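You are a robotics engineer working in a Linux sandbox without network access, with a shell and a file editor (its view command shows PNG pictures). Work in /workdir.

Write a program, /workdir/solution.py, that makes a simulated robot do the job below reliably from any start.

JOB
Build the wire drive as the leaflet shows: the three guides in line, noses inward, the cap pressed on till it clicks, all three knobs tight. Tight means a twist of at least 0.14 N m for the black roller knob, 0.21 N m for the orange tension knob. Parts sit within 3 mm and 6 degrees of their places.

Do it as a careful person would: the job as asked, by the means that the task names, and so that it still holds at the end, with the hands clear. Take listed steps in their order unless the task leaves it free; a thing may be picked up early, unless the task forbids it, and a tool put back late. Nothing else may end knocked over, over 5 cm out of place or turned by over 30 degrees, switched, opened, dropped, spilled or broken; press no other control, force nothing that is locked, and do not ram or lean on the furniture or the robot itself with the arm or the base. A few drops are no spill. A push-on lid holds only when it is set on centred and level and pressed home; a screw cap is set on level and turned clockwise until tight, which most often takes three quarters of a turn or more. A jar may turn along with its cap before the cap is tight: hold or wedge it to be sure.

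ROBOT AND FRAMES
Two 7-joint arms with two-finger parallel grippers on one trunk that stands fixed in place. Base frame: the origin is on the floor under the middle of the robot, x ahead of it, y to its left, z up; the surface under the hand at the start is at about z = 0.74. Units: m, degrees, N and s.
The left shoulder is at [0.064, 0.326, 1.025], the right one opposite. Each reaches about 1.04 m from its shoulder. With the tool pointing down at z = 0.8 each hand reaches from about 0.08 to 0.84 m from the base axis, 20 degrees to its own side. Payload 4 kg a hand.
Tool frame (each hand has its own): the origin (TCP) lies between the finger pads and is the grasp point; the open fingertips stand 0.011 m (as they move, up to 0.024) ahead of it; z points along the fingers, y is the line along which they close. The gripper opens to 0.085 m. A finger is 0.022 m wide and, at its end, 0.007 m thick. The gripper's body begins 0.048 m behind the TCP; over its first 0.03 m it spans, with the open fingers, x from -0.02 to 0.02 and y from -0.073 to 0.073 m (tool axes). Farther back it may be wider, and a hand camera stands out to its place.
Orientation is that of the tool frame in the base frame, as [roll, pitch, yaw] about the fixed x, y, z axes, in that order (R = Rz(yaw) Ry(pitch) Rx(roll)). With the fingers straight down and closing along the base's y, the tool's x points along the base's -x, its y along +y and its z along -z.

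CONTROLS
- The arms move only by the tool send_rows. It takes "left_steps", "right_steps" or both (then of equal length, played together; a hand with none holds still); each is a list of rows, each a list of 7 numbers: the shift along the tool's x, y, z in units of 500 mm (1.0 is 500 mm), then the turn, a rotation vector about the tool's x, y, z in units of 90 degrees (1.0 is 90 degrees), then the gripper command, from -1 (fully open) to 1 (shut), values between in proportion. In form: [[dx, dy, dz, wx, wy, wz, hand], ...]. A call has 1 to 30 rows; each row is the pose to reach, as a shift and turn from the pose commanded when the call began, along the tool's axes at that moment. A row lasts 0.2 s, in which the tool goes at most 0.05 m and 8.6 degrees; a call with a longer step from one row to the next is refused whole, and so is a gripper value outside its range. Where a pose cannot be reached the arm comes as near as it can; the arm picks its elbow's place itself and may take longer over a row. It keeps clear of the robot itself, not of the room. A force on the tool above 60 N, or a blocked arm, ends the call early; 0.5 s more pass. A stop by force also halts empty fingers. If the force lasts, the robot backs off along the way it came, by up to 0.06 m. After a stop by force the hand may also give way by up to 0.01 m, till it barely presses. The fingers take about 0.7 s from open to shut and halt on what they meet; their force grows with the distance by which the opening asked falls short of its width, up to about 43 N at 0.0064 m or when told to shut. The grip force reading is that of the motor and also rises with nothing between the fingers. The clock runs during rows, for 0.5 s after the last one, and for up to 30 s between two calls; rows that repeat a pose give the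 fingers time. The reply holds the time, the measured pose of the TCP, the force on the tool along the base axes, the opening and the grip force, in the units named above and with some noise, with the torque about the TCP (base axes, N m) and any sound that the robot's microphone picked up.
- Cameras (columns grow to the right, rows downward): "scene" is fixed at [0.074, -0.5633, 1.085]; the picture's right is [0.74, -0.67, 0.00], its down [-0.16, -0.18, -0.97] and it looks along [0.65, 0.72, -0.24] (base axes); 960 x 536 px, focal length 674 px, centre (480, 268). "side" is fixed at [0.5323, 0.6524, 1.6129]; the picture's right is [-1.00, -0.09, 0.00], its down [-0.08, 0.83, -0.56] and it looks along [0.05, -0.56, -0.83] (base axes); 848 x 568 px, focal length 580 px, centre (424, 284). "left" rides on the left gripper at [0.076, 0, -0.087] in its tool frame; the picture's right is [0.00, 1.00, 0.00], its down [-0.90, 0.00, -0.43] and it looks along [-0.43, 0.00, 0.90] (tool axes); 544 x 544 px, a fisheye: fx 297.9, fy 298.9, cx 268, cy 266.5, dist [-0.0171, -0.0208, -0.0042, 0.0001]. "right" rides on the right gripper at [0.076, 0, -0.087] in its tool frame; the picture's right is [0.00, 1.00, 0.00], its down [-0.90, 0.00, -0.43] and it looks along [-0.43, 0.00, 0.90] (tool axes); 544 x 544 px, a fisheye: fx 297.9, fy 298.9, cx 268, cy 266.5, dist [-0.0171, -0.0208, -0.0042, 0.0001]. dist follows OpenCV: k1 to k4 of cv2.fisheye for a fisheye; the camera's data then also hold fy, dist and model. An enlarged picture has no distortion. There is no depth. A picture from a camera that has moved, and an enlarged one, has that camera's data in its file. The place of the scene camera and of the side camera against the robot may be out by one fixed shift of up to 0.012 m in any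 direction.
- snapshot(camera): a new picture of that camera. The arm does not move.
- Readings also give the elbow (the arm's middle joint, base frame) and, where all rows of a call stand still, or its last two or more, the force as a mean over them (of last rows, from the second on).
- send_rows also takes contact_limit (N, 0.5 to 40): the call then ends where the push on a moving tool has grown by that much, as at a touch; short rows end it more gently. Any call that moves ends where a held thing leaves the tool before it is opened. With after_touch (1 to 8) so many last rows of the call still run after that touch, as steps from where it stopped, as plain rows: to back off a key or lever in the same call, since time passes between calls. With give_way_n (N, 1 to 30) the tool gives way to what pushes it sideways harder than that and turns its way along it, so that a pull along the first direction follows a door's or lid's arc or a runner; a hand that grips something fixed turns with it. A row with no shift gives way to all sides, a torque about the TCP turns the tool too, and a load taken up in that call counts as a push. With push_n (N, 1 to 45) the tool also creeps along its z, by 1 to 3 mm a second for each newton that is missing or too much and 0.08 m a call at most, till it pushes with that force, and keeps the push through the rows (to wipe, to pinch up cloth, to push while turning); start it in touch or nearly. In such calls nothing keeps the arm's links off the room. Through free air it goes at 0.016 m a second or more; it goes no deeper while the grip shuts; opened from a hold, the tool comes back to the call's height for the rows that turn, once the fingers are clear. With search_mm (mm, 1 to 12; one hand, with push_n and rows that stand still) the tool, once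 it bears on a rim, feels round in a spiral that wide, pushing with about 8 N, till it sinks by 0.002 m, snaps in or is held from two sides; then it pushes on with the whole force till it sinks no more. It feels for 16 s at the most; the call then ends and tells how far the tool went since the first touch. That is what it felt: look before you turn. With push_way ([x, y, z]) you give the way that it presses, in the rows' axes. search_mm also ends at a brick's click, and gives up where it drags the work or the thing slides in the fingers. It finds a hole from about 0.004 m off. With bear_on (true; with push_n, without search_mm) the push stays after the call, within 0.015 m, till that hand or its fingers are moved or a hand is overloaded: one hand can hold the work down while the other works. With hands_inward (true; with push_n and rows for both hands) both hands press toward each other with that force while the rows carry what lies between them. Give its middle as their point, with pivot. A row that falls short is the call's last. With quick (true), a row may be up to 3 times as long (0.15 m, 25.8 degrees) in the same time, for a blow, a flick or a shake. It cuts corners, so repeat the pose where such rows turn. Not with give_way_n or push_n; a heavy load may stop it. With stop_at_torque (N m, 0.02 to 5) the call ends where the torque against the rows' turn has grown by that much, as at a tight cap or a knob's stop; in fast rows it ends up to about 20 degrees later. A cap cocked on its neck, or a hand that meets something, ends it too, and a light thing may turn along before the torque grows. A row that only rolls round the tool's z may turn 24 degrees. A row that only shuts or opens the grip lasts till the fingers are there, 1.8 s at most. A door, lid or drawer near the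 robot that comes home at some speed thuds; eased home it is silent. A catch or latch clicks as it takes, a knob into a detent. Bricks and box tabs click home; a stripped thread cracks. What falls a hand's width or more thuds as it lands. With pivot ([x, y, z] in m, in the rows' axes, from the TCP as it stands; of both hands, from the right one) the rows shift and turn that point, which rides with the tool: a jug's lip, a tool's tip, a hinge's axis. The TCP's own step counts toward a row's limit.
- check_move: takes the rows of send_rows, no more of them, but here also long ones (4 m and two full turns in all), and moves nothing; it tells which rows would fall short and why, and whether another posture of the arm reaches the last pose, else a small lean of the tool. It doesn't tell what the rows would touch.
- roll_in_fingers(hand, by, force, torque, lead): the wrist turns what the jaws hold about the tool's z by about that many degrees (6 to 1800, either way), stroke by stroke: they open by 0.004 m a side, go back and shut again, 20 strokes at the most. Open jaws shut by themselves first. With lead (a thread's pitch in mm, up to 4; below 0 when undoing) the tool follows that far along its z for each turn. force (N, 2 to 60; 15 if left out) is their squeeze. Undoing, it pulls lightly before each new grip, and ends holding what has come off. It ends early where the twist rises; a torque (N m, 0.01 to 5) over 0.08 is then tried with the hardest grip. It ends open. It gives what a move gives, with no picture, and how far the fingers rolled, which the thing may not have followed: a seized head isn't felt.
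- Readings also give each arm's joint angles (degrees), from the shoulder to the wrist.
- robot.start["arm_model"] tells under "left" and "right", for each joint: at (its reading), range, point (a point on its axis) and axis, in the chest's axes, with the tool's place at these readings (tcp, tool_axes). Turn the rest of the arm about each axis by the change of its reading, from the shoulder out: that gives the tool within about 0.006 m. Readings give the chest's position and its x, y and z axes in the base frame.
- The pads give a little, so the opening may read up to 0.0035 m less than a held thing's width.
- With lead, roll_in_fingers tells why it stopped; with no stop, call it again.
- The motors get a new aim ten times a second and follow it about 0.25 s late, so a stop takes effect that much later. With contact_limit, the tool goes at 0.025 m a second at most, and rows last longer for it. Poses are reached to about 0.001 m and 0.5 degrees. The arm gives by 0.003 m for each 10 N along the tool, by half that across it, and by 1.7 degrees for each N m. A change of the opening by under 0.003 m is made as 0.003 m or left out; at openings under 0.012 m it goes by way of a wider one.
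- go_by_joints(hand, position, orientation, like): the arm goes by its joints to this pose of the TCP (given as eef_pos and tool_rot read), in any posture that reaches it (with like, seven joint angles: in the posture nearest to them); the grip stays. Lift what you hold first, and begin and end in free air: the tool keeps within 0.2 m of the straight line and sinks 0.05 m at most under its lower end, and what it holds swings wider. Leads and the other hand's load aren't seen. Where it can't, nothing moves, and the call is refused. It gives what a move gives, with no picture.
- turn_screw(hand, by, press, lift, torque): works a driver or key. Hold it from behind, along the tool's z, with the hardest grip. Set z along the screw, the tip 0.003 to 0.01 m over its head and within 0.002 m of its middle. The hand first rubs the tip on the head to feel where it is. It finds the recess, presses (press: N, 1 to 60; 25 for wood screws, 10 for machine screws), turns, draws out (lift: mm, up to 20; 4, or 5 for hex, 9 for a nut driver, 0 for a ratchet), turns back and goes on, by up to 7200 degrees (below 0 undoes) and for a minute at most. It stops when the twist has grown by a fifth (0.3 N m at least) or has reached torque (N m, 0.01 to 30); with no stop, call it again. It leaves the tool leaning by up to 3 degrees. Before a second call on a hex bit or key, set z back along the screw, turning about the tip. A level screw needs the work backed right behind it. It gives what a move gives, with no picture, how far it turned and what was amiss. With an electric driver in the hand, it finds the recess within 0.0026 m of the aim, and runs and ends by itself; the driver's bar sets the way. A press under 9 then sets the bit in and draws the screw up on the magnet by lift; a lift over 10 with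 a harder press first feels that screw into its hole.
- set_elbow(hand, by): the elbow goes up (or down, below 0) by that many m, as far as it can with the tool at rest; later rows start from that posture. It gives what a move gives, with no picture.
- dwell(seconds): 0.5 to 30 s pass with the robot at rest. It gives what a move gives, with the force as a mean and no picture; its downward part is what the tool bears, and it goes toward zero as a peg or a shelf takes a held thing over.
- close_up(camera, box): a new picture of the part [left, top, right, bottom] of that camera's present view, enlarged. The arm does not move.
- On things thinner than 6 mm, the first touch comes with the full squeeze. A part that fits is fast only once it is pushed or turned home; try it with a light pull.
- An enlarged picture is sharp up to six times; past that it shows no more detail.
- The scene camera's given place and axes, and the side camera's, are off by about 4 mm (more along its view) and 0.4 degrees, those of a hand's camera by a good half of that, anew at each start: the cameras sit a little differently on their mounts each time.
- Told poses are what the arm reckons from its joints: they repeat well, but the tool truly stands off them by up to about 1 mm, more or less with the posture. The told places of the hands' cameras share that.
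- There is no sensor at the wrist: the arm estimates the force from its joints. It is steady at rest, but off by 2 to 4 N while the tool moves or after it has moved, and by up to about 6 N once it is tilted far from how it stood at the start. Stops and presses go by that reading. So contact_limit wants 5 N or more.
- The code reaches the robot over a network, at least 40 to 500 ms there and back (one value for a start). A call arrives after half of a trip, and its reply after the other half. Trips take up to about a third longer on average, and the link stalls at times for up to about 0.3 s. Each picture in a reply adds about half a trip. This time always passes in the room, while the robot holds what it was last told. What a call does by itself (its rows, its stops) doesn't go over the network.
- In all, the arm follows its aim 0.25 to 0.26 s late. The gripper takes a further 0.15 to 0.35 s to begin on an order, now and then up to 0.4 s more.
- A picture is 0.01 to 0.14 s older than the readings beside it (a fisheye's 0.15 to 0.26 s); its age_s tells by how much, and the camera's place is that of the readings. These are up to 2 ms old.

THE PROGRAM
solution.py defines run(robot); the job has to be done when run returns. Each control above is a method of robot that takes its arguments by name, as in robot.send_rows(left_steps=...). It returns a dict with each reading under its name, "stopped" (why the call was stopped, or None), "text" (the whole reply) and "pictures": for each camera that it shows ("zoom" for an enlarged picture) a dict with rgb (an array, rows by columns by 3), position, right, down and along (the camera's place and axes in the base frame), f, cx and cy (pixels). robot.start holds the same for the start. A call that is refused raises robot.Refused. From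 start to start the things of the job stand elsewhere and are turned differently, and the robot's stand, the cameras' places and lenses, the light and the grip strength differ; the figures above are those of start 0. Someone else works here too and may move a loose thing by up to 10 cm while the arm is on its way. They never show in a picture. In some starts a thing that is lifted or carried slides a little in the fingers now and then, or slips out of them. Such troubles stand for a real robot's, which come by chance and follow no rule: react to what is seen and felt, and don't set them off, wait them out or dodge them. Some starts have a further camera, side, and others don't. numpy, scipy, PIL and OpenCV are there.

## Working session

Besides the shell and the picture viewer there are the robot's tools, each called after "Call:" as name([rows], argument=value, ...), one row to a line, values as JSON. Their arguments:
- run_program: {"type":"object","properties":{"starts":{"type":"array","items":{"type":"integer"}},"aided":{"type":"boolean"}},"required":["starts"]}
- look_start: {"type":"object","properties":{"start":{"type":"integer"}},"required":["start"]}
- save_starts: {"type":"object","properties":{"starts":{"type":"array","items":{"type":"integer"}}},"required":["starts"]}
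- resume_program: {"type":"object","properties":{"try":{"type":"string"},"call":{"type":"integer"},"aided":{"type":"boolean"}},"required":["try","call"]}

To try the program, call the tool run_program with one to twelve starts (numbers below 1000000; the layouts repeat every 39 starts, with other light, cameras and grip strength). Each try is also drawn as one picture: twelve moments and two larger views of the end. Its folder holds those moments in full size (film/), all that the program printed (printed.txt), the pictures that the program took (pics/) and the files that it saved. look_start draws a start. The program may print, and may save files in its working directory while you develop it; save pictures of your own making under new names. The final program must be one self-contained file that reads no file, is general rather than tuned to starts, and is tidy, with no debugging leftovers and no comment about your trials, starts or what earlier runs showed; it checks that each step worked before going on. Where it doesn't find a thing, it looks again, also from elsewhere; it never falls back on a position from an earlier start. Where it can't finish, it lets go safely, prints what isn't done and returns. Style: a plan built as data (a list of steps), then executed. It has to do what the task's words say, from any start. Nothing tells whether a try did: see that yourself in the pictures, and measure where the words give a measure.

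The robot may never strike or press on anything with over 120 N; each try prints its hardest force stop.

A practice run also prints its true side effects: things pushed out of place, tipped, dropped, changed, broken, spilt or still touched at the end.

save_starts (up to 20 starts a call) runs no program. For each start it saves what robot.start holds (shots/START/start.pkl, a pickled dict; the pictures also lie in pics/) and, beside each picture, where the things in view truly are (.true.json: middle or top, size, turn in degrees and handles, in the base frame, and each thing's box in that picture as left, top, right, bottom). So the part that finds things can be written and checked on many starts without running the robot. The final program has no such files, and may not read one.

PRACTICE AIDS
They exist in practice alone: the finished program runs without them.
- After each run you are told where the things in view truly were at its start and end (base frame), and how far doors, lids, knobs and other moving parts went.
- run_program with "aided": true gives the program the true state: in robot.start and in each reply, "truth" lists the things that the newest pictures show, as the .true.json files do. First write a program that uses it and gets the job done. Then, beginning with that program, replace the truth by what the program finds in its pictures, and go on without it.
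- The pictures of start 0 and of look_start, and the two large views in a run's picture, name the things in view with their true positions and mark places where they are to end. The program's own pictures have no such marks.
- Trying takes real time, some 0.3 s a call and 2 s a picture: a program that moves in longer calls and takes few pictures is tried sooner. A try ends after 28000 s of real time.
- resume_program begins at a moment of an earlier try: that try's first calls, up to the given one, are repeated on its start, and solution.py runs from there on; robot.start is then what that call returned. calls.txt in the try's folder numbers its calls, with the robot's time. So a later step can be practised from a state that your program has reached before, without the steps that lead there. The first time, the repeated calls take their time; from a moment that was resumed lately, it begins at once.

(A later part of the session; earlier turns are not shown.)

```bash
cd /workdir && cat src/d_view.py src/e_arm.py src/f_plan.py
```

```text
# ---------------------------------------------------------------- pictures


class View:
    """An enlarged picture with the pose of its camera (x right, y down, z along the view)."""

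    def __init__(self, picture, camera):
        self.rgb, self.camera = picture["rgb"], camera
        self.f, self.centre = picture["f"], np.array([picture["cx"], picture["cy"]])
        self.size = np.array(self.rgb.shape[1::-1])
        self.log = cv2.GaussianBlur(np.log(self.rgb.astype(np.float32) + 8), (0, 0), 1.0)
        self.fields = {}

    @property
    def eye(self):
        return self.camera[:3, 3]

    def project(self, points, camera=None):
        d = apply(inv(self.camera if camera is None else camera), points)
        return d[..., :2] / np.maximum(d[..., 2:], 1) * self.f + self.centre

    def on_plane(self, pixels, z):
        rays = np.c_[(np.atleast_2d(pixels) - self.centre) / self.f, np.ones(len(np.atleast_2d(pixels)))]
        rays = rays @ self.camera[:3, :3].T
        return self.eye + rays * ((z - self.eye[2]) / np.minimum(rays[:, 2:], -1e-3))

    def scale(self, point):
        """Pixels to the mm at that point."""
        return self.f / max(apply(inv(self.camera), point)[2], 1)

    def shows(self, pixels, margin=4):
        return ((pixels > margin) & (pixels < self.size - 1 - margin)).all(-1)

    def sample(self, image, pixels):
        flat = np.asarray(pixels, np.float32).reshape(-1, 1, 2)
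        values = [cv2.remap(image, flat[i:i + 30000], None, cv2.INTER_LINEAR, borderMode=cv2.BORDER_REPLICATE)
                  for i in range(0, len(flat), 30000)]
        return np.concatenate(values).reshape(np.shape(pixels)[:-1] + image.shape[2:])

    def field(self, blur):
        """Edge directions as (cos, sin) of twice their angle, with a length of up to 1 for a clear edge."""
        blur = max(1.0, round(blur * 2) / 2)
        if blur not in self.fields:
            soft = cv2.GaussianBlur(self.log, (0, 0), 0.5 * blur)
            gx, gy = (cv2.Sobel(soft, cv2.CV_32F, *d) / 8 for d in ((1, 0), (0, 1)))
            xx, yy, xy = (cv2.GaussianBlur((a * b).sum(2), (0, 0), 0.6 * blur)
                          for a, b in ((gx, gx), (gy, gy), (gx, gy)))
            floor = 4 * np.median(xx + yy) + (0.06 / (1.5 + blur)) ** 2
            self.fields[blur] = np.dstack([xx - yy, 2 * xy]) / (xx + yy + floor)[..., None]
        return self.fields[blur]

    def edges(self, shape, T, others=(), sharp=True):
        """The model's edge points that this picture should show, their pixels, and their normals there."""
        edges = shape.edges(apply(inv(T), self.eye), sharp)
        points = apply(T, edges[:, :3])
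        pixels = self.project(points)
        seen = self.shows(pixels)
        for other, U in [(shape, T), *others]:
            seen[seen] = ~other.hides(apply(inv(U), points[seen]), apply(inv(U), self.eye))
        edges, pixels = edges[seen], pixels[seen]
        along = unit(self.project(apply(T, edges[:, :3] + 0.1 * edges[:, 3:])) - pixels)
        return edges[:, :3], pixels, along[:, ::-1] * (1, -1)

    def snap(self, pixels, normals, reach):
        """How far along its normal the picture's edge lies from each pixel, and a weight for it."""
        steps = np.arange(-np.ceil(2 * reach) - 2, np.ceil(2 * reach) + 3) / 2
        line = pixels[:, None] + steps[:, None] * normals[:, None]
        aside = (normals[:, ::-1] * (1.3, -1.3))[:, None]
        profile = sum(self.sample(self.log, line + k * aside) for k in (-1, 0, 1)) / 3
        slope = norm(profile[:, 2:] - profile[:, :-2])
        before, here, after = slope[:, :-2], slope[:, 1:-1], slope[:, 2:]
        steps = steps[2:-2]
        merit = ((here > before) & (here >= after)) * np.sqrt(here) * np.exp(-0.5 * (steps / (0.6 * reach)) ** 2)
        best = np.arange(len(pixels)), merit.argmax(1)
        fine = (before - after)[best] / np.minimum((before + after - 2 * here)[best], -1e-9) / 4
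        weight = np.clip((here[best] - 0.012) / 0.05, 0, 1) * (merit[best] > 0)
        return steps[best[1]] + np.clip(fine, -0.25, 0.25), weight


def match(view, shape, poses, others=(), spread=0.0, step=1.0, sharp=False, axes=((1, 0, 0), (0, 1, 0))):
    """Tries the poses, each shifted over a grid along two axes; gives the best edge score (up to 1) and its pose."""
    line = np.arange(-np.ceil(spread / step), np.ceil(spread / step) + 1) * step
    grid = np.array(list(product(line, line))) @ np.array(axes, float)
    best = -1.0, poses[0]
    for T in poses:
        points, pixels, normals = view.edges(shape, T, others, sharp)
        if len(points) < 12:
            continue
        every = slice(None, None, 1 + len(points) // 400)
        pixels, normals, middle = pixels[every], normals[every], apply(T, points.mean(0))
        field = view.field(0.7 * step * view.scale(middle))
        moved = pixels + (view.project(middle + grid) - view.project(middle))[:, None]
        doubled = np.c_[normals[:, 0] ** 2 - normals[:, 1] ** 2, 2 * normals[:, 0] * normals[:, 1]]
        scores = ((view.sample(field, moved) * doubled).sum(2) * view.shows(moved)).mean(1)
        if scores.max() > best[0]:
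            best = scores.max(), shift(*grid[scores.argmax()]) @ T
    return best


def adjust(sights, model, start, sigma, reaches, sharp=True):
    """Least squares on edges. A sight is (view, shape, others); model(x, i) gives the poses of camera and
    thing in sight i. The parameters x are held to their start by sigma."""
    x, sigma = np.array(start, float), np.array(sigma, float)
    for reach in reaches:
        rows, errors, weights = [], [], []
        for i, (view, shape, others) in enumerate(sights):
            view.camera, T = model(x, i)
            points, pixels, normals = view.edges(shape, T, others, sharp)
            if len(points) == 0:
                continue
            scale = view.scale(apply(T, points.mean(0)))
            offsets, weight = view.snap(pixels, normals, max(1.5, reach * scale))
            trials = [model(x + 0.01 * e, i) for e in np.eye(len(x))]
            rows.append(np.array([((view.project(apply(U, points), C) - pixels) * normals).sum(1)
                                  for C, U in trials]).T / (0.01 * scale))
            errors.append(offsets / scale)
            weights.append(weight)
        if not rows:
            break
        J, e, w, dx = np.vstack(rows), np.concatenate(errors), np.concatenate(weights), np.zeros(len(x))
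        for _ in range(6):
            W = w / (1 + ((e - J @ dx) / (0.4 * reach)) ** 2) / 0.5 ** 2
            dx = np.linalg.solve(J.T @ (J * W[:, None]) + np.diag(sigma ** -2), J.T @ (W * e) + (start - x) / sigma ** 2)
        x = x + dx
    return x


def refine(views, shape, T, sigma, others=(), reaches=(1.2, 0.8, 0.5, 0.4), sharp=True):
    """The pose near T that fits the pictures best; sigma tells how free each of its six parameters is."""
    x = adjust([(v, shape, others) for v in views], lambda x, i: (views[i].camera, nudged(T, x)),
               np.zeros(6), sigma, reaches, sharp)
    return nudged(T, x)


# ---------------------------------------------------------------- the arms

DOWN = np.diag([-1.0, 1.0, -1.0, 1.0])  # fingers down, the camera on the robot's side
OPEN = 85.0


class Trouble(Exception):
    """Something did not go as it should; the step may be tried again."""


def fingertip(opening):
    """How far the fingertips stand ahead of the TCP; they swing on links."""
    return np.sqrt(57.5 ** 2 - (opening / 2 - 5.7) ** 2) - 33.3


def hand_shape(opening):
    h, e = opening / 2, fingertip(opening)
    hand = Shape().solid(-17, 17, -45, 45, -100, -48)
    for x, y0, y1, z0, z1 in [(11, h, h + 7.5, e - 38, e), (7.5, h + 7.5, h + 13.6, e - 38, e - 4),
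                              (19.5, h + 4, h + 19, e - 58, e - 39), (13.5, h + 19, h + 32, e - 58, e - 40),
                              (19.5, 8, max(68, h + 33), -100, e - 58)]:
        hand.solid(-x, x, y0, y1, z0, z1).solid(-x, x, -y1, -y0, z0, z1)
    return hand


def hand_points(opening):
    """Points on the hand's outside, with its wrist and camera."""
    bulky = [(-40, 40, -40, 40, -180, -95), (58, 100, -16, 16, -118, -78), (-58, -30, -16, 16, -120, -76)]
    points = []
    for box in hand_shape(opening).boxes + bulky:
        pitch = 3.8 if box[5] > 0 else 9 if box[5] > -50 else 14
        ticks = [np.linspace(a, b, 2 + int((b - a) / pitch)) for a, b in zip(box[0::2], box[1::2])]
        grid = np.array(list(product(*ticks)))
        on_faces = np.isclose(grid, box[0::2]) | np.isclose(grid, box[1::2])
        points.append(grid[(on_faces.sum(1) > 1) | np.isclose(grid[:, 2], box[5])])
    return np.vstack(points)


def hand_yaw(tool):
    return np.degrees(np.arctan2(-tool[0, 1], tool[1, 1]))


def camera_pose(picture):
    T = shift(*np.multiply(picture["position"], 1000))
    T[:3, :3] = Rotation.from_matrix(np.c_[picture["right"], picture["down"], picture["along"]]).as_matrix()
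    return T


class Arm:
    def __init__(self, robot, side):
        self.robot, self.side, self.reply, self.command = robot, side, robot.start, -1.0
        model = robot.start["arm_model"][side]
        joints = (np.array(model["point"]) + robot.start["chest position"]) * 1000
        self.shoulder = np.r_[joints[0, :2], joints[1, 2]]
        self.links = norm(joints[3] - joints[1]), norm(joints[5] - joints[3])
        self.hand_length = norm(self.tool[:3, 3] - joints[5])
        self.senses = np.sign(model["axis"][0][2]), -np.sign(np.dot(model["axis"][6], self.tool[:3, 2]))
        self.lens = robot.start["pictures"][side]
        self.mount = self.told_mount = inv(self.tool) @ camera_pose(self.lens)
        self.calibrated = False

    def read(self, name):
        return np.array(self.reply[f"{self.side}_{name}"])

    @property
    def tool(self):
        T = shift(*self.read("eef_pos") * 1000)
        T[:3, :3] = Rotation.from_euler("xyz", self.read("tool_rot"), degrees=True).as_matrix()
        return T

    @property
    def opening(self):
        return float(self.read("gripper_width")) * 1000

    def to_wrist(self, tool):
        return tool[:3, 3] - self.hand_length * tool[:3, 2] - self.shoulder

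    def spare_reach(self, tool):
        return sum(self.links) - norm(self.to_wrist(tool))

    def azimuth(self, tool):
        d = self.to_wrist(tool)
        return np.degrees(np.arctan2(d[1], d[0]))

    def wrist_roll(self, tool):
        """About the last joint's angle: 0 with the camera away from the shoulder, at its ends toward it."""
        return wrap(hand_yaw(tool) - self.azimuth(tool) + 180)

    def upright(self, point, roll):
        """The pose at that point with the fingers down and the wrist at that roll."""
        return shift(*point) @ turn(z=self.azimuth(shift(*point) @ DOWN) + roll - 180) @ DOWN

    def drawn_in(self, tool, spare=8.0):
        """The pose, if need be shifted level toward the shoulder till it is in reach."""
        d = self.to_wrist(tool)
        level = np.sqrt((sum(self.links) - spare) ** 2 - d[2] ** 2)
        return shift(*d[:2] * min(0.0, level / norm(d[:2]) - 1)) @ tool

    def follow(self, poses, **options):
        """Runs through the poses, one to a row; tells why it stopped early, if it did."""
        for first in range(0, len(poses), 30):
            here, rows = inv(self.tool), []
            if first:
                here = inv(poses[first - 1])
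            for T in poses[first:first + 30]:
                step = here @ T
                rows.append([*map(float, step[:3, 3] / 500), *map(float, rotvec(step) / 90), self.command])
            self.reply = self.robot.send_rows(**{f"{self.side}_steps": rows}, **options)
            if self.reply["stopped"]:
                return self.reply["stopped"]
        return None

    def line(self, goal, pace=20.0, start=None):
        start = self.tool if start is None else start
        d = gap(start, goal)
        n = int(max(norm(d[:3]) / pace, norm(d[3:]) / 5)) + 1
        return [nudged(start, d * k / n) for k in range(1, n + 1)]

    def move(self, goal, pace=20.0, **options):
        return self.follow(self.line(goal, pace), **options)

    def settle(self, goal, within=0.25):
        """Moves to a near pose in free air, and corrects what the joints' play leaves."""
        for _ in range(4):
            self.move(goal)
            error = gap(self.tool, goal)
            if norm(error[:2]) < within and abs(error[2]) < 0.7 and norm(error[3:]) < 0.4:
                return
        if norm(error[:3]) > 2 or norm(error[3:]) > 1.5:
            raise Trouble(f"the {self.side} hand does not get to its pose")

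    def travel(self, goal, height):
        """Up till the TCP is at that height, across with the wrist rolling the way that it can, and down."""
        start = self.tool
        height = max(height, goal[2, 3])
        a, b = (self.drawn_in(shift(z=max(0.0, height - T[2, 3])) @ T) for T in (start, goal))
        swing = self.wrist_roll(b) + self.azimuth(b) - self.wrist_roll(a) - self.azimuth(a)
        rest = gap(a, nudged(b, [0, 0, 0, 0, 0, -swing]))
        n = int(max(norm(rest[:3]) / 35, (abs(swing) + norm(rest[3:])) / 7)) + 2
        shares = np.arange(1, n + 1) / n
        across = [nudged(nudged(a, rest * s), [0, 0, 0, 0, 0, swing * s]) for s in shares]
        for poses in (self.line(a, 25), across):
            for first in range(0, len(poses), 22):
                lead = self.line(poses[first], 45)[:-1]
                if self.follow(lead + [self.drawn_in(T, 4) for T in poses[first:first + 22]]):
                    raise Trouble(f"the {self.side} hand was stopped on its way: {self.reply['stopped']}")
        if norm(gap(self.tool, b)[:3]) > 15:
            raise Trouble(f"the {self.side} hand fell short on its way")
        self.settle(goal, 1.5)

    def straighten(self):
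        """Takes the posture with the elbow up, in which no joint but the last is near its end."""
        q, tool = self.read("joint angles"), self.tool
        if q[1] > -10 and abs(q[2]) < 50 and abs(q[4]) < 70:
            return
        tool = self.upright(tool[:3, 3], np.clip(self.wrist_roll(tool), -150, 150))
        d, (a, b) = self.to_wrist(tool), self.links
        elbow = np.arccos(np.clip((d @ d - a * a - b * b) / (2 * a * b), -1, 1))
        rise = np.arctan2(norm(d[:2]), d[2]) - np.arctan2(b * np.sin(elbow), a + b * np.cos(elbow))
        rise, elbow = np.degrees([rise, elbow])
        like = [self.senses[0] * self.azimuth(tool), rise, 0, elbow, 0, 180 - rise - elbow,
                self.senses[1] * self.wrist_roll(tool)]
        self.reply = self.robot.go_by_joints(
            hand=self.side, position=(tool[:3, 3] / 1000).tolist(), like=[float(q) for q in like],
            orientation=Rotation.from_matrix(tool[:3, :3]).as_euler("xyz", degrees=True).tolist())

    def fingers(self, opening):
        """Opens to that width; 0 grips with the full force."""
        self.command = float(np.clip(1 - 2 * opening / OPEN, -1, 1))
        self.follow([self.tool] * 3)

    def look(self, points):
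        """An enlarged picture that takes in the points."""
        lens = self.lens
        d = apply(inv(self.tool @ self.mount), points)
        angle = np.arctan2(norm(d[:, :2]), d[:, 2:].T[0])
        bent = angle * (1 + sum(k * angle ** (2 * i + 2) for i, k in enumerate(lens["dist"])))
        pixels = unit(d[:, :2]) * bent[:, None] * (lens["f"], lens["fy"]) + (lens["cx"], lens["cy"])
        size = lens["rgb"].shape[0]
        half = np.clip(np.ptp(pixels, axis=0).max() / 2, size / 12, 0.36 * size)
        middle = np.clip((pixels.min(0) + pixels.max(0)) / 2, half + 12, size - half - 12)
        box = [int(v) for v in (*(middle - half), *(middle + half))]
        picture = self.robot.close_up(camera=self.side, box=box)["pictures"]["zoom"]
        tool = camera_pose(picture) @ inv(self.told_mount)
        tool[:3, 3] = self.tool[:3, 3]
        view = View(picture, tool @ self.mount)
        view.tool, view.hand = tool, (hand_shape(max(self.opening, 0)), tool)
        return view


# ---------------------------------------------------------------- choosing how to hold a part

Hold = namedtuple("Hold", "grip tilt tool")  # tool: the tool's pose in the part's frame
Stance = namedtuple("Stance", "cost tool")
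TILTS = (0, -10, 10, -20, 20, -30, 30)


def holds(kind):
    for grip, tilt in product(kind.grips, TILTS):
        dip = abs(np.sin(np.radians(tilt)))
        aside = -np.sign(tilt) * min(4.0, 12 * dip)
        for flip in (0, 180) if kind.folds == 1 else (0,):
            yield Hold(grip, tilt, shift(z=grip.tips + (10 - abs(aside)) * dip) @ turn(z=grip.heading + 90 + flip)
                       @ DOWN @ turn(y=tilt) @ shift(x=aside, z=-fingertip(grip.width)))


def clearance(points, obstacles):
    least = np.inf
    for shape, T in obstacles:
        least = min(least, shape.distance(apply(inv(T), points)).min())
    return least


def best_stance(arm, tools, opening, rise, obstacles, roomy):
    """Of the tool poses the one that is best in reach, also that much higher up, and clear of the obstacles."""
    points, best = hand_points(opening), Stance(np.inf, None)
    near = [(shape, T) for shape, T in obstacles if norm(T[:2, 3] - tools[0][:2, 3]) < 260]
    for tool in tools:
        spare, roll = min(arm.spare_reach(tool), arm.spare_reach(shift(z=rise) @ tool)), abs(arm.wrist_roll(tool))
        if spare < 5 or roll > 168:
            continue
        cost = max(0, 25 - spare) / 10 + max(0, roll - 140) / 8 + abs(roll - arm.wrist_roll(arm.tool)) / 400
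        if cost < best.cost:
            room = clearance(apply(tool, points), near)
            cost += 6 * max(0, 1 - room / roomy) ** 2 if room > 0.1 * roomy else np.inf
        if cost < best.cost:
            best = Stance(cost, tool)
    return best
```

```bash
cd /workdir && cat src/h_job.py dev/dbg.py dev/aid.py build.sh
```

```text
# ---------------------------------------------------------------- the job

FLAT = (3, 3, 0.5, 0.01, 0.01, 3)  # how free a thing is that stands on the table
HOVER = 56.0  # a carried part's foot over the plate


class Part:
    def __init__(self, kind, pose):
        self.kind, self.pose, self.seated = kind, pose, False

    @property
    def body(self):
        return self.kind.shape, self.pose


def around(T, radius, low, high):
    return apply(T, list(product((-radius, radius), (-radius, radius), (low, high))))


class Job:
    def __init__(self, robot):
        self.robot = robot
        self.arms = [Arm(robot, side) for side in ("left", "right")]
        self.base, self.parts, self.seated, self.active = None, [], [], None

    def bodies(self, but=None):
        return ([(BASE, self.base)] + [(kind.shape, self.base @ seat) for kind, seat in self.seated]
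                + [part.body for part in self.parts if part is not but])

    def safe_height(self, below=25.0):
        top = max([38.5] + [seat[2, 3] + kind.height for kind, seat in self.seated])
        return TABLE + PLATE + top + 11 + below

    def park(self, arm):
        arm.travel(arm.upright([330, arm.shoulder[1] * 1.5, 980], np.clip(arm.wrist_roll(arm.tool), -120, 120)),
                   self.safe_height())

    def use(self, arm):
        if self.active not in (None, arm):
            self.park(self.active)
        self.active = arm
        if not arm.calibrated:
            self.calibrate(arm)

    def calibrate(self, arm):
        """Finds how the camera sits on the hand, from views of the base at several rolls of the wrist."""
        views, start = [], self.base
        arm.fingers(OPEN)
        rolls = np.array([-110, 0, 0, 110]) * (1 if arm.wrist_roll(arm.tool) < 0 else -1)
        for roll, rise in zip(rolls, (5, 60, 0, 5)):
            tool = arm.upright([*start[:2, 3], self.safe_height() + rise], roll) @ shift(x=-15)
            arm.travel(arm.drawn_in(tool, 15), self.safe_height())
            views.append(arm.look(around(start, 75, 0, 20)))
        sights = [(view, BASE, [view.hand] + self.bodies()[1:]) for view in views]
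        seen = [refine([view], BASE, match(view, BASE, [nudged(start, [0, 0, 0, 0, 0, a]) for a in (-2, 0, 2)],
                                           others, 8, 1.0)[1], FLAT, others, (2, 1.2, 0.7)) for view, _, others in sights]
        drift = [inv(view.camera) @ T for view, T in zip(views, seen)]
        sigma = np.array([2.5, 2.5, 2.5, 0.3, 0.3, 0.3, 5, 5, 0.5, 0.01, 0.01, 3])

        def model(x, i):
            return views[i].tool @ nudged(arm.told_mount, x[:6]), nudged(start, x[6:])

        def misfit(x):
            errors = [gap(inv(C) @ T, drift[i]) / (0.3, 0.3, 0.5, 1, 1, 0.3)
                      for i, (C, T) in ((i, model(x, i)) for i in range(len(views)))]
            return np.r_[np.ravel(errors), x / sigma]

        x = adjust(sights, model, least_squares(misfit, np.zeros(12)).x, sigma, (1.5, 1, 0.7, 0.5))
        arm.mount, self.base, arm.calibrated = nudged(arm.told_mount, x[:6]), nudged(start, x[6:]), True
        log("calibrated", arm.side, x, [round(match(v, BASE, [self.base], o, step=0.4)[0], 2) for v, _, o in sights])

    def choose(self, part, step):
        """The best arm and hold with which the part can be both taken and seated, with the poses for it."""
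        best, kind = (np.inf,), part.kind
        seat, obstacles = self.base @ step.seat, self.bodies(but=part)
        for hold, arm in sorted(product(holds(kind), self.arms), key=lambda c: abs(c[0].tilt)):
            cost = abs(hold.tilt) / 4 + 0.7 * kind.grips.index(hold.grip) + 0.5 * (arm is not self.active)
            if cost >= best[0]:
                continue
            take = best_stance(arm, [part.pose @ S @ hold.tool for S in likenesses(kind)],
                               hold.grip.width + 14, 45, obstacles, 12)
            if cost + take.cost >= best[0]:
                continue
            put = best_stance(arm, [seat @ S @ hold.tool for S in likenesses(kind)],
                              hold.grip.width + 4, HOVER - step.seat[2, 3], obstacles, 4)
            if cost + take.cost + put.cost < best[0]:
                best = cost + take.cost + put.cost, arm, hold, take.tool, put.tool
        return best

    def sight(self, arm, part):
        kind = part.kind
        view = arm.look(around(part.pose, kind.radius + 10, 0, kind.height))
        others = [view.hand] + self.bodies(but=part)
        score, T = match(view, kind.shape, [part.pose], others, 6, 1.0)
        if kind.folds:
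            span = min(8, 180 / kind.folds)
            score, T = match(view, kind.shape, [T @ turn(z=a) for a in np.linspace(-span, span, 9)], others, 1.2, 0.4, True)
        T = refine([view], kind.shape, T, FLAT, others)
        score = match(view, kind.shape, [T], others, step=0.3, sharp=True)[0]
        log("sight", kind.name, round(score, 2), gap(part.pose, T), view=view, shape=kind.shape, T=T, others=others)
        return T

    def take(self, arm, part, hold, tool):
        arm.command = 1 - 2 * (hold.grip.width + 14) / OPEN
        arm.travel(shift(z=42) @ tool, self.safe_height())
        in_part = inv(part.pose) @ tool
        part.pose = self.sight(arm, part)
        tool = part.pose @ in_part
        tool = nudged(tool, [0, 0, TABLE - part.pose[2, 3], 0, 0, 0])
        arm.move(shift(z=42) @ tool)
        if arm.move(shift(z=1) @ tool, 5, contact_limit=8):
            raise Trouble("touch")
        arm.settle(tool)
        arm.fingers(0)
        log("gripped", arm.opening, arm.read("finger_force"), arm.read("contact_force"), gap(tool, arm.tool))
        self.parts.remove(part)
        return hold.tool

    def in_hand(self, arm, kind, held):
        T0 = arm.tool @ inv(held)
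        view = arm.look(around(T0, kind.radius + 4, 0, kind.height))
        T0 = view.tool @ inv(held)
        others = [view.hand]
        score, T = match(view, kind.shape, [T0], others, 3, 0.5, True)
        T = refine([view], kind.shape, T, (2, 2, 2, 2, 2, 3), others)
        score = match(view, kind.shape, [T], others, step=0.3, sharp=True)[0]
        log("in hand", round(score, 2), gap(inv(view.tool) @ T0, inv(view.tool) @ T), arm.opening, view=view, shape=kind.shape, T=T, others=others)
        T = refine([view], kind.shape, T, (2, 2, 2, 2, 2, 3), others) if False else T
        d = gap(T0, T)
        T = refine([view], kind.shape, nudged(T0, d * (1, 1, 0, 0, 0, 1)), (2, 2, 0.1, 0.02, 0.02, 3), others)
        return inv(T) @ view.tool

    def sight_base(self, arm, extra=()):
        view = arm.look(around(self.base, 80, 0, 20))
        others = [view.hand, *extra] + self.bodies()[1:]
        T = match(view, BASE, [self.base], others, 2.5, 0.5)[1]
        T = refine([view], BASE, T, (2, 2, 0.4, 0.01, 0.01, 0.3), others)
        log("base", round(match(view, BASE, [T], others, step=0.4)[0], 2), gap(self.base, T), view=view, shape=BASE, T=T, others=others)
        self.base = T

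    def fit(self, arm, step, hold, tool, held):
        kind = step.kind
        seat = inv(self.base) @ tool @ inv(held)
        arm.travel(shift(z=HOVER - step.seat[2, 3]) @ tool, TABLE + PLATE + HOVER + held[2, 3])
        held = self.in_hand(arm, kind, held)
        self.sight_base(arm, [(kind.shape, arm.tool @ inv(held))])
        tool = self.base @ seat @ held
        arm.move(shift(z=step.entry + 8) @ tool)
        arm.settle(shift(z=step.entry + 2) @ tool)
        log("entry", gap(shift(z=step.entry + 2) @ tool, arm.tool), arm.read("contact_force"))
        stop = arm.move(shift(z=-1.5) @ tool, 2, contact_limit=10)
        log("down", stop, gap(tool, arm.tool), arm.read("contact_force"), heard(arm.reply))
        if step.action == "press":
            arm.follow([arm.tool] * 12, push_n=30)
            log("press", gap(tool, arm.tool), arm.read("contact_force"), heard(arm.reply))
        if step.action == "screw":
            for _ in range(3):
                arm.reply = self.robot.roll_in_fingers(hand=arm.side, by=1800, lead=step.pitch, torque=1.6 * step.tight)
                log("roll", gap(tool, arm.tool), arm.opening, heard(arm.reply))
                if arm.reply["stopped"]:
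                    break
        arm.fingers(hold.grip.width + 5)
        arm.move(shift(z=HOVER + 10 - step.seat[2, 3]) @ arm.tool, 10)
        T0 = self.base @ seat
        view = arm.look(around(T0, kind.radius + 10, 0, kind.height))
        others = [view.hand] + self.bodies()
        T = refine([view], kind.shape, T0, (2, 2, 2, 0.1, 0.1, 3), others)
        log("placed", round(match(view, kind.shape, [T], others, step=0.3, sharp=True)[0], 2), gap(T0, T), view=view, shape=kind.shape, T=T, others=others)
        self.seated.append((kind, seat))

    def do(self, step):
        options = [(self.choose(part, step), part) for part in self.parts if part.kind is step.kind]
        choice, part = min(options, key=lambda o: o[0][0])
        log("STEP", step.kind.name, choice[0], *([choice[1].side, choice[2].tilt, choice[2].grip] if choice[1:] else []))
        self.use(choice[1])
        _, arm, hold, take, put = self.choose(part, step)
        self.use(arm)
        held = self.take(arm, part, hold, take)
        self.fit(arm, step, hold, put, held)


def run(robot):
    job = Job(robot)
    for arm in job.arms:
        arm.straighten()
    job.survey()
    for step in PLAN:
        job.do(step)
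    job.park(job.active)

# ---- development hooks
import pickle, time, json, os
from scipy.optimize import least_squares
np.set_printoptions(precision=2, suppress=True, linewidth=200)
_N = [0]
_CALLS = [0]
def heard(reply):
    return {k: v for k, v in reply.items() if not k.startswith(('left_', 'right_', 'chest')) and k not in ('text', 'pictures', 'truth') and 'allow' not in k}
def _draw(v, shape, T, others, sharp=True):
    im = np.ascontiguousarray((255 * (v.rgb / 255.) ** 0.7).astype(np.uint8))
    for u in v.edges(shape, T, others, sharp)[1]:
        cv2.circle(im, tuple(np.round(u * 16).astype(int)), 12, (255, 0, 255), -1, cv2.LINE_AA, 4)
    return im
def log(*a, view=None, shape=None, T=None, others=()):
    if view is not None:
        _N[0] += 1
        name = f"v{_N[0]:03d}_{a[0].replace(' ', '')}"
        cv2.imwrite(name + '.jpg', _draw(view, shape, T, others)[..., ::-1])
        a = a + (name,)
    print(f'[{_CALLS[0]}]', *a, flush=True)
class _Spy:
    def __init__(s, r): s.r = r; s.start = r.start; s.Refused = r.Refused
    def __getattr__(s, n):
        f = getattr(s.r, n)
        def g(**k):
            out = f(**k); _CALLS[0] += 1
            return out
        return g
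_run = run
def run(robot):
    t = time.time()
    try:
        _run(_Spy(robot))
    finally:
        print('real', round(time.time() - t), 'cpu', round(time.process_time()))

def _survey(self):
    K = {s.kind.name: s.kind for s in PLAN}
    for t in self.robot.start['truth']:
        T = shift(t['centre'][0] * 1000, t['centre'][1] * 1000, TABLE) @ turn(z=t['yaw'])
        if 'base' in t['name']:
            self.base = T @ shift(0, -2.4, PLATE)
        else:
            k = K[t['name']]
            self.parts.append(Part(k, T @ (shift(0, -16.5) if k is BRIDGE else shift(-9.5) if 'let guide' in k.name else shift())))
    for arm in self.arms:
        self.park(arm)
Job.survey = _survey
#!/bin/bash
cd /workdir; cat src/*.py "$@" > solution.py; python3 -m py_compile solution.py
```

```bash
cd /workdir && cut -c1-400 runs/009_start3/printed.txt | tail -28; cat dev/tile.py; python3 dev/tile.py /tmp/a.png 4 runs/009_start3/v00[1-8]*.jpg
```

```text
[406] base 0.78 [-0.26 -0.53 -0.17 -0.    0.    0.19] v055_base
[411] entry [ 0.3  -1.04 -0.25 -0.24 -0.02  0.16] [ 0.  -0.6 -0.6]
[412] down None [ 0.4   0.16 -0.55  0.43 -0.03  0.06] [ 1.9 -1.2 -0.1] {'stopped': None, 'time_s': 900.4}
[415] placed 0.85 [ 0.25  0.85 -1.21  0.02  0.02 -0.34] v056_placed
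[415] STEP orange tension knob 0.012641352665476405 right 0 Grip(heading=18, width=28, tips=18)
[421] sight orange tension knob 0.82 [-1.27  1.35  0.12  0.    0.   -0.03] v057_sight
[427] gripped 28.9 20.8 [-0.9  0.3  0.5] [-0.13 -0.15 -0.2  -0.   -0.   -0.27]
real 447 cpu 13
Traceback (most recent call last):
  File "solution.py", line 865, in run
    _run(_Spy(robot))
    ~~~~^^^^^^^^^^^^^
  File "solution.py", line 830, in run
    job.do(step)
    ~~~~~~^^^^^^
  File "solution.py", line 821, in do
    self.fit(arm, step, hold, put, held)
    ~~~~~~~~^^^^^^^^^^^^^^^^^^^^^^^^^^^^
  File "solution.py", line 786, in fit
    arm.travel(shift(z=HOVER - step.seat[2, 3]) @ tool, TABLE + PLATE + HOVER + held[2, 3])
    ~~~~~~~~~~^^^^^^^^^^^^^^^^^^^^^^^^^^^^^^^^^^^^^^^^^^^^^^^^^^^^^^^^^^^^^^^^^^^^^^^^^^^^^
  File "solution.py", line 558, in travel
    raise Trouble(f"the {self.side} hand was stopped on its way: {self.reply['stopped']}")
<run_path>.Trouble: the right hand was stopped on its way: stopped in row 6 (right hand): the held thing left the tool; the commanded pose is now the measured one
import sys,cv2,numpy as np
out=sys.argv[1];n=int(sys.argv[2]);fs=sys.argv[3:]
ims=[cv2.imread(f) for f in fs]
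h,w=ims[0].shape[:2]
ims=[cv2.resize(i,(w,h)) for i in ims]
for i,f in zip(ims,fs): cv2.putText(i,f.split('/')[-1],(4,14),0,0.5,(0,255,255),1)
while len(ims)%n: ims.append(ims[0]*0)
cv2.imwrite(out,np.vstack([np.hstack(ims[i:i+n]) for i in range(0,len(ims),n)]))
```

View /tmp/a.png

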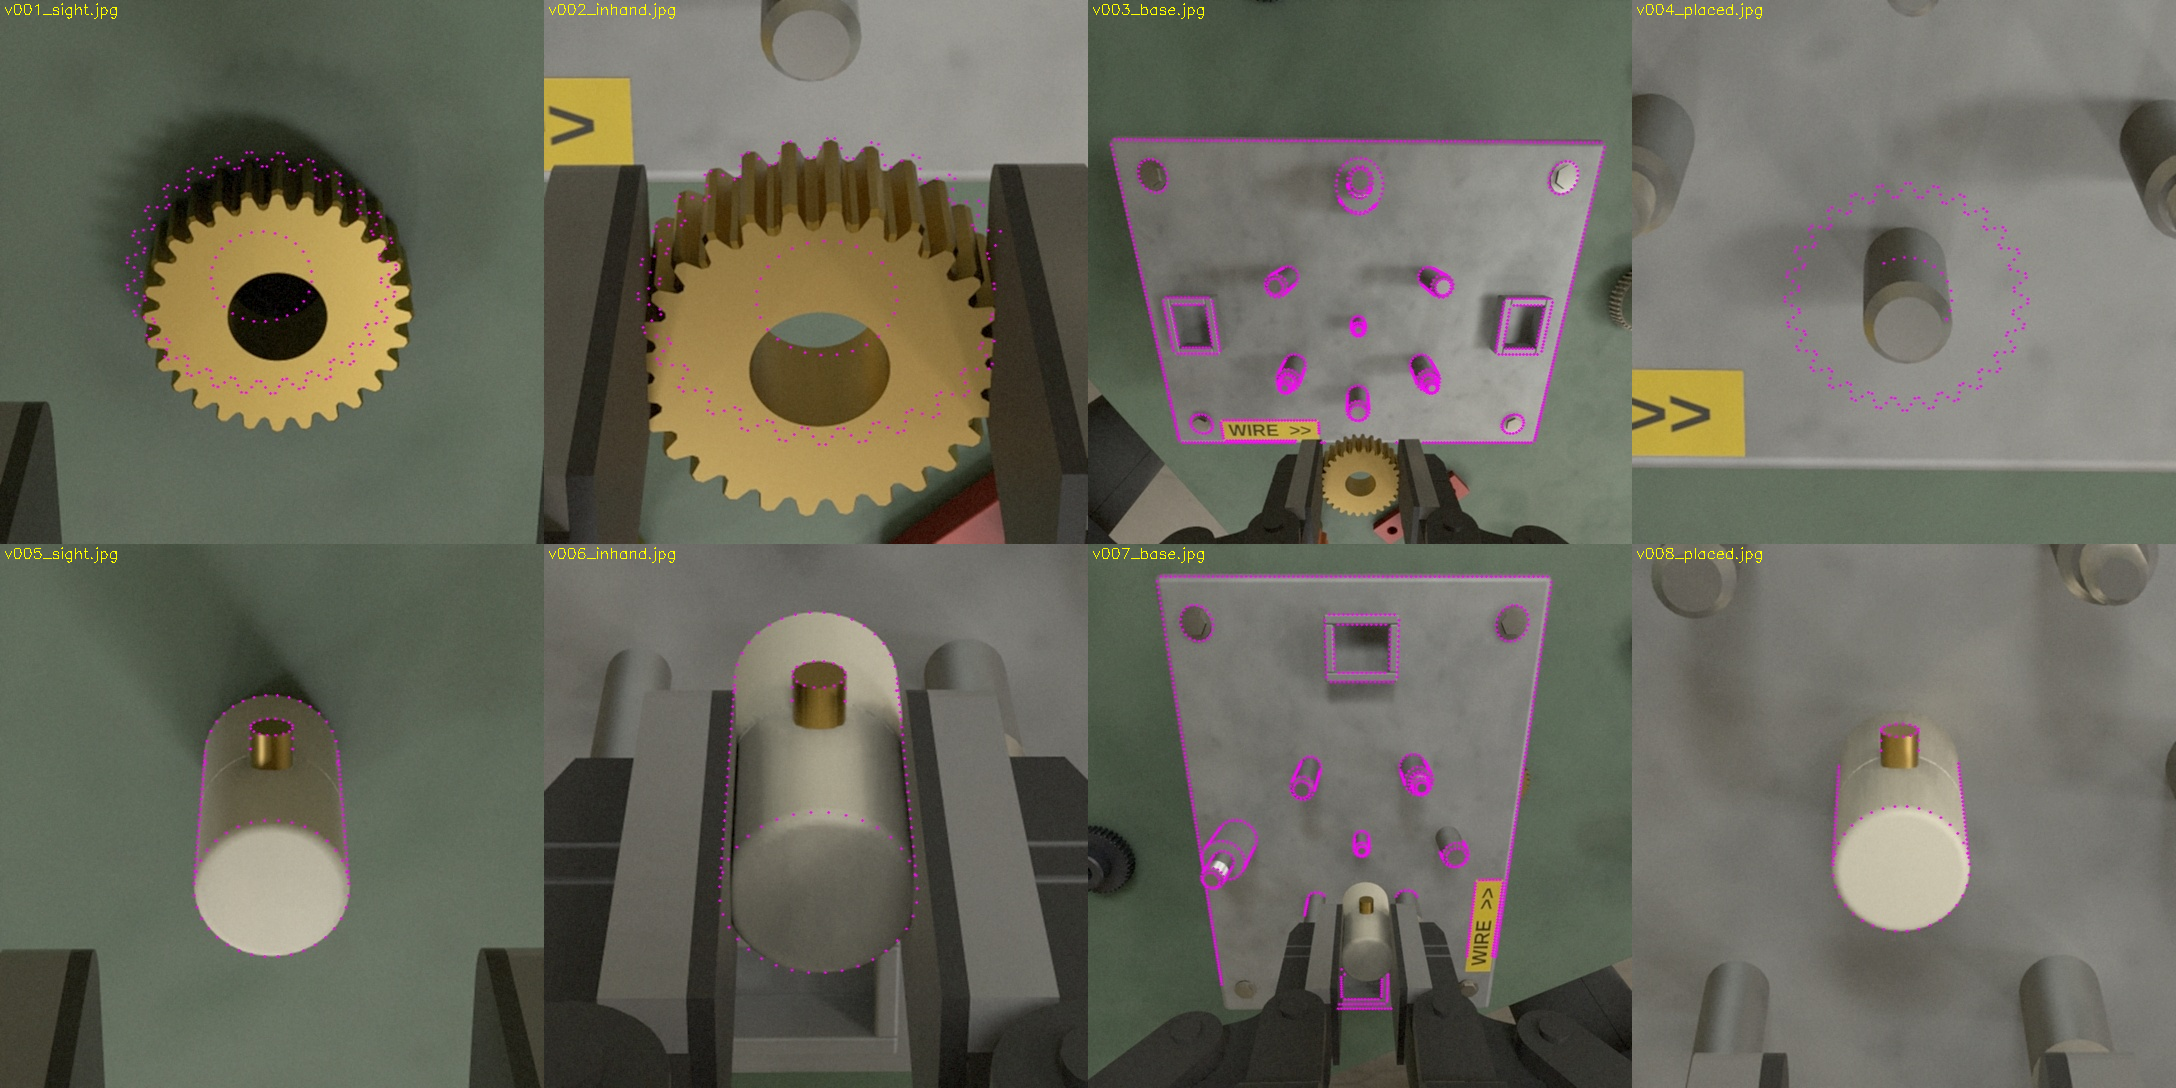

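View /workdir/runs/009_start3/film.png

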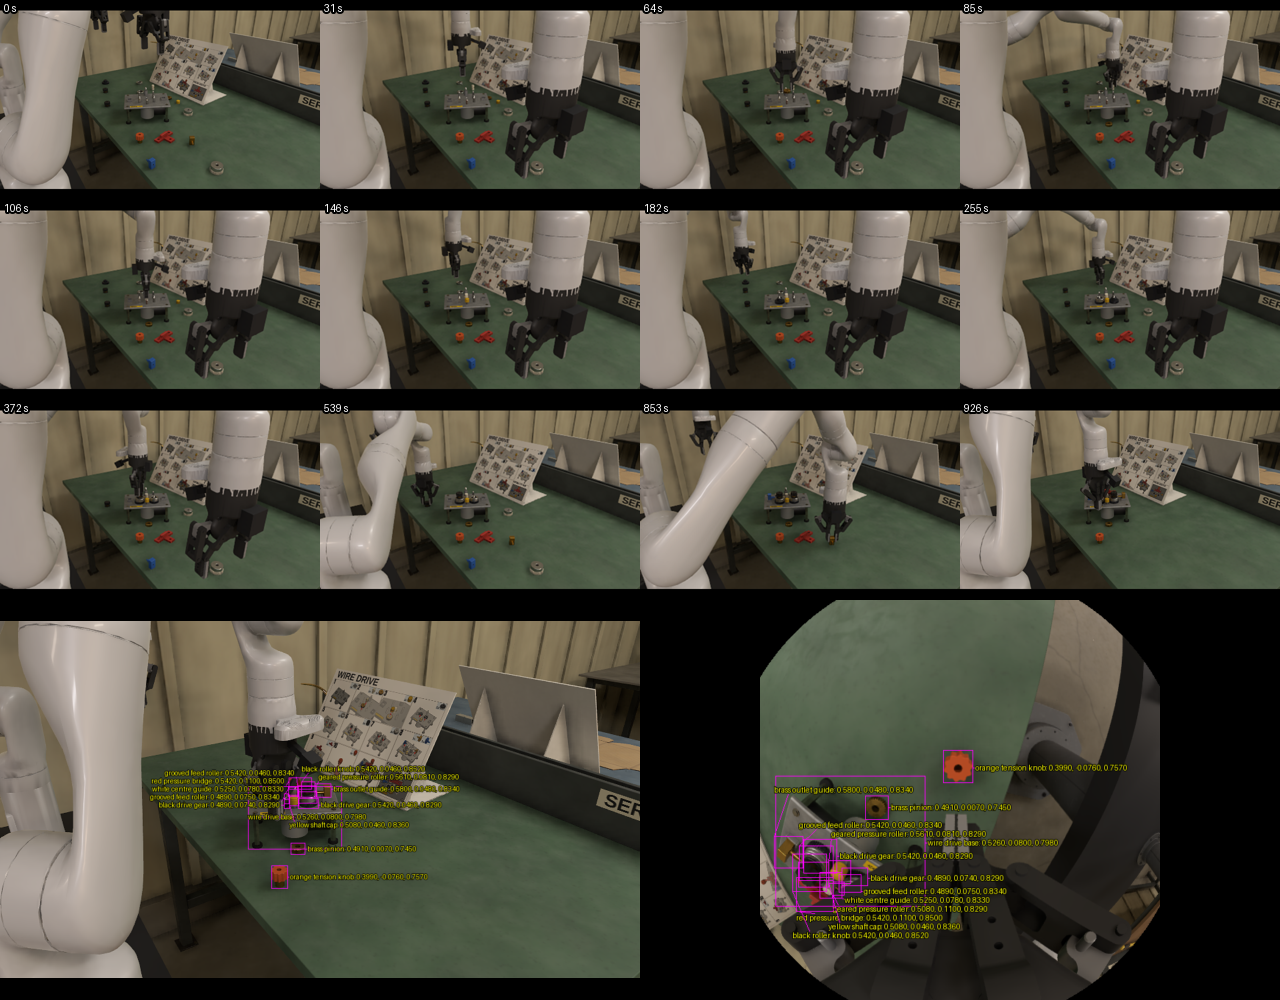

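```bash
cd /workdir && python3 dev/tile.py /tmp/a.png 4 runs/009_start3/v01[3-6]*.jpg runs/009_start3/v02[1-4]*.jpg runs/009_start3/v03[7-9]*.jpg runs/009_start3/v040*.jpg; sed -n 228,236p runs/009_start3/calls.txt | cut -c1-250; tail -3 runs/009_start3/calls.txt | cut -c1-250; ls runs/009_start3/pics | head
```

```text
228 306.6 s send_rows
229 308.3 s send_rows
230 372.0 s roll_in_fingers
231 431.8 s roll_in_fingers
232 485.2 s roll_in_fingers
233 486.9 s send_rows
234 488.6 s send_rows
235 488.7 s close_up
236 490.1 s send_rows
426 922.5 s send_rows
427 924.3 s send_rows
428 926.0 s send_rows
000_left.json
000_left.png
000_right.json
000_right.png
000_scene.json
000_scene.png
000_side.json
000_side.png
019_zoom.json
019_zoom.png
```

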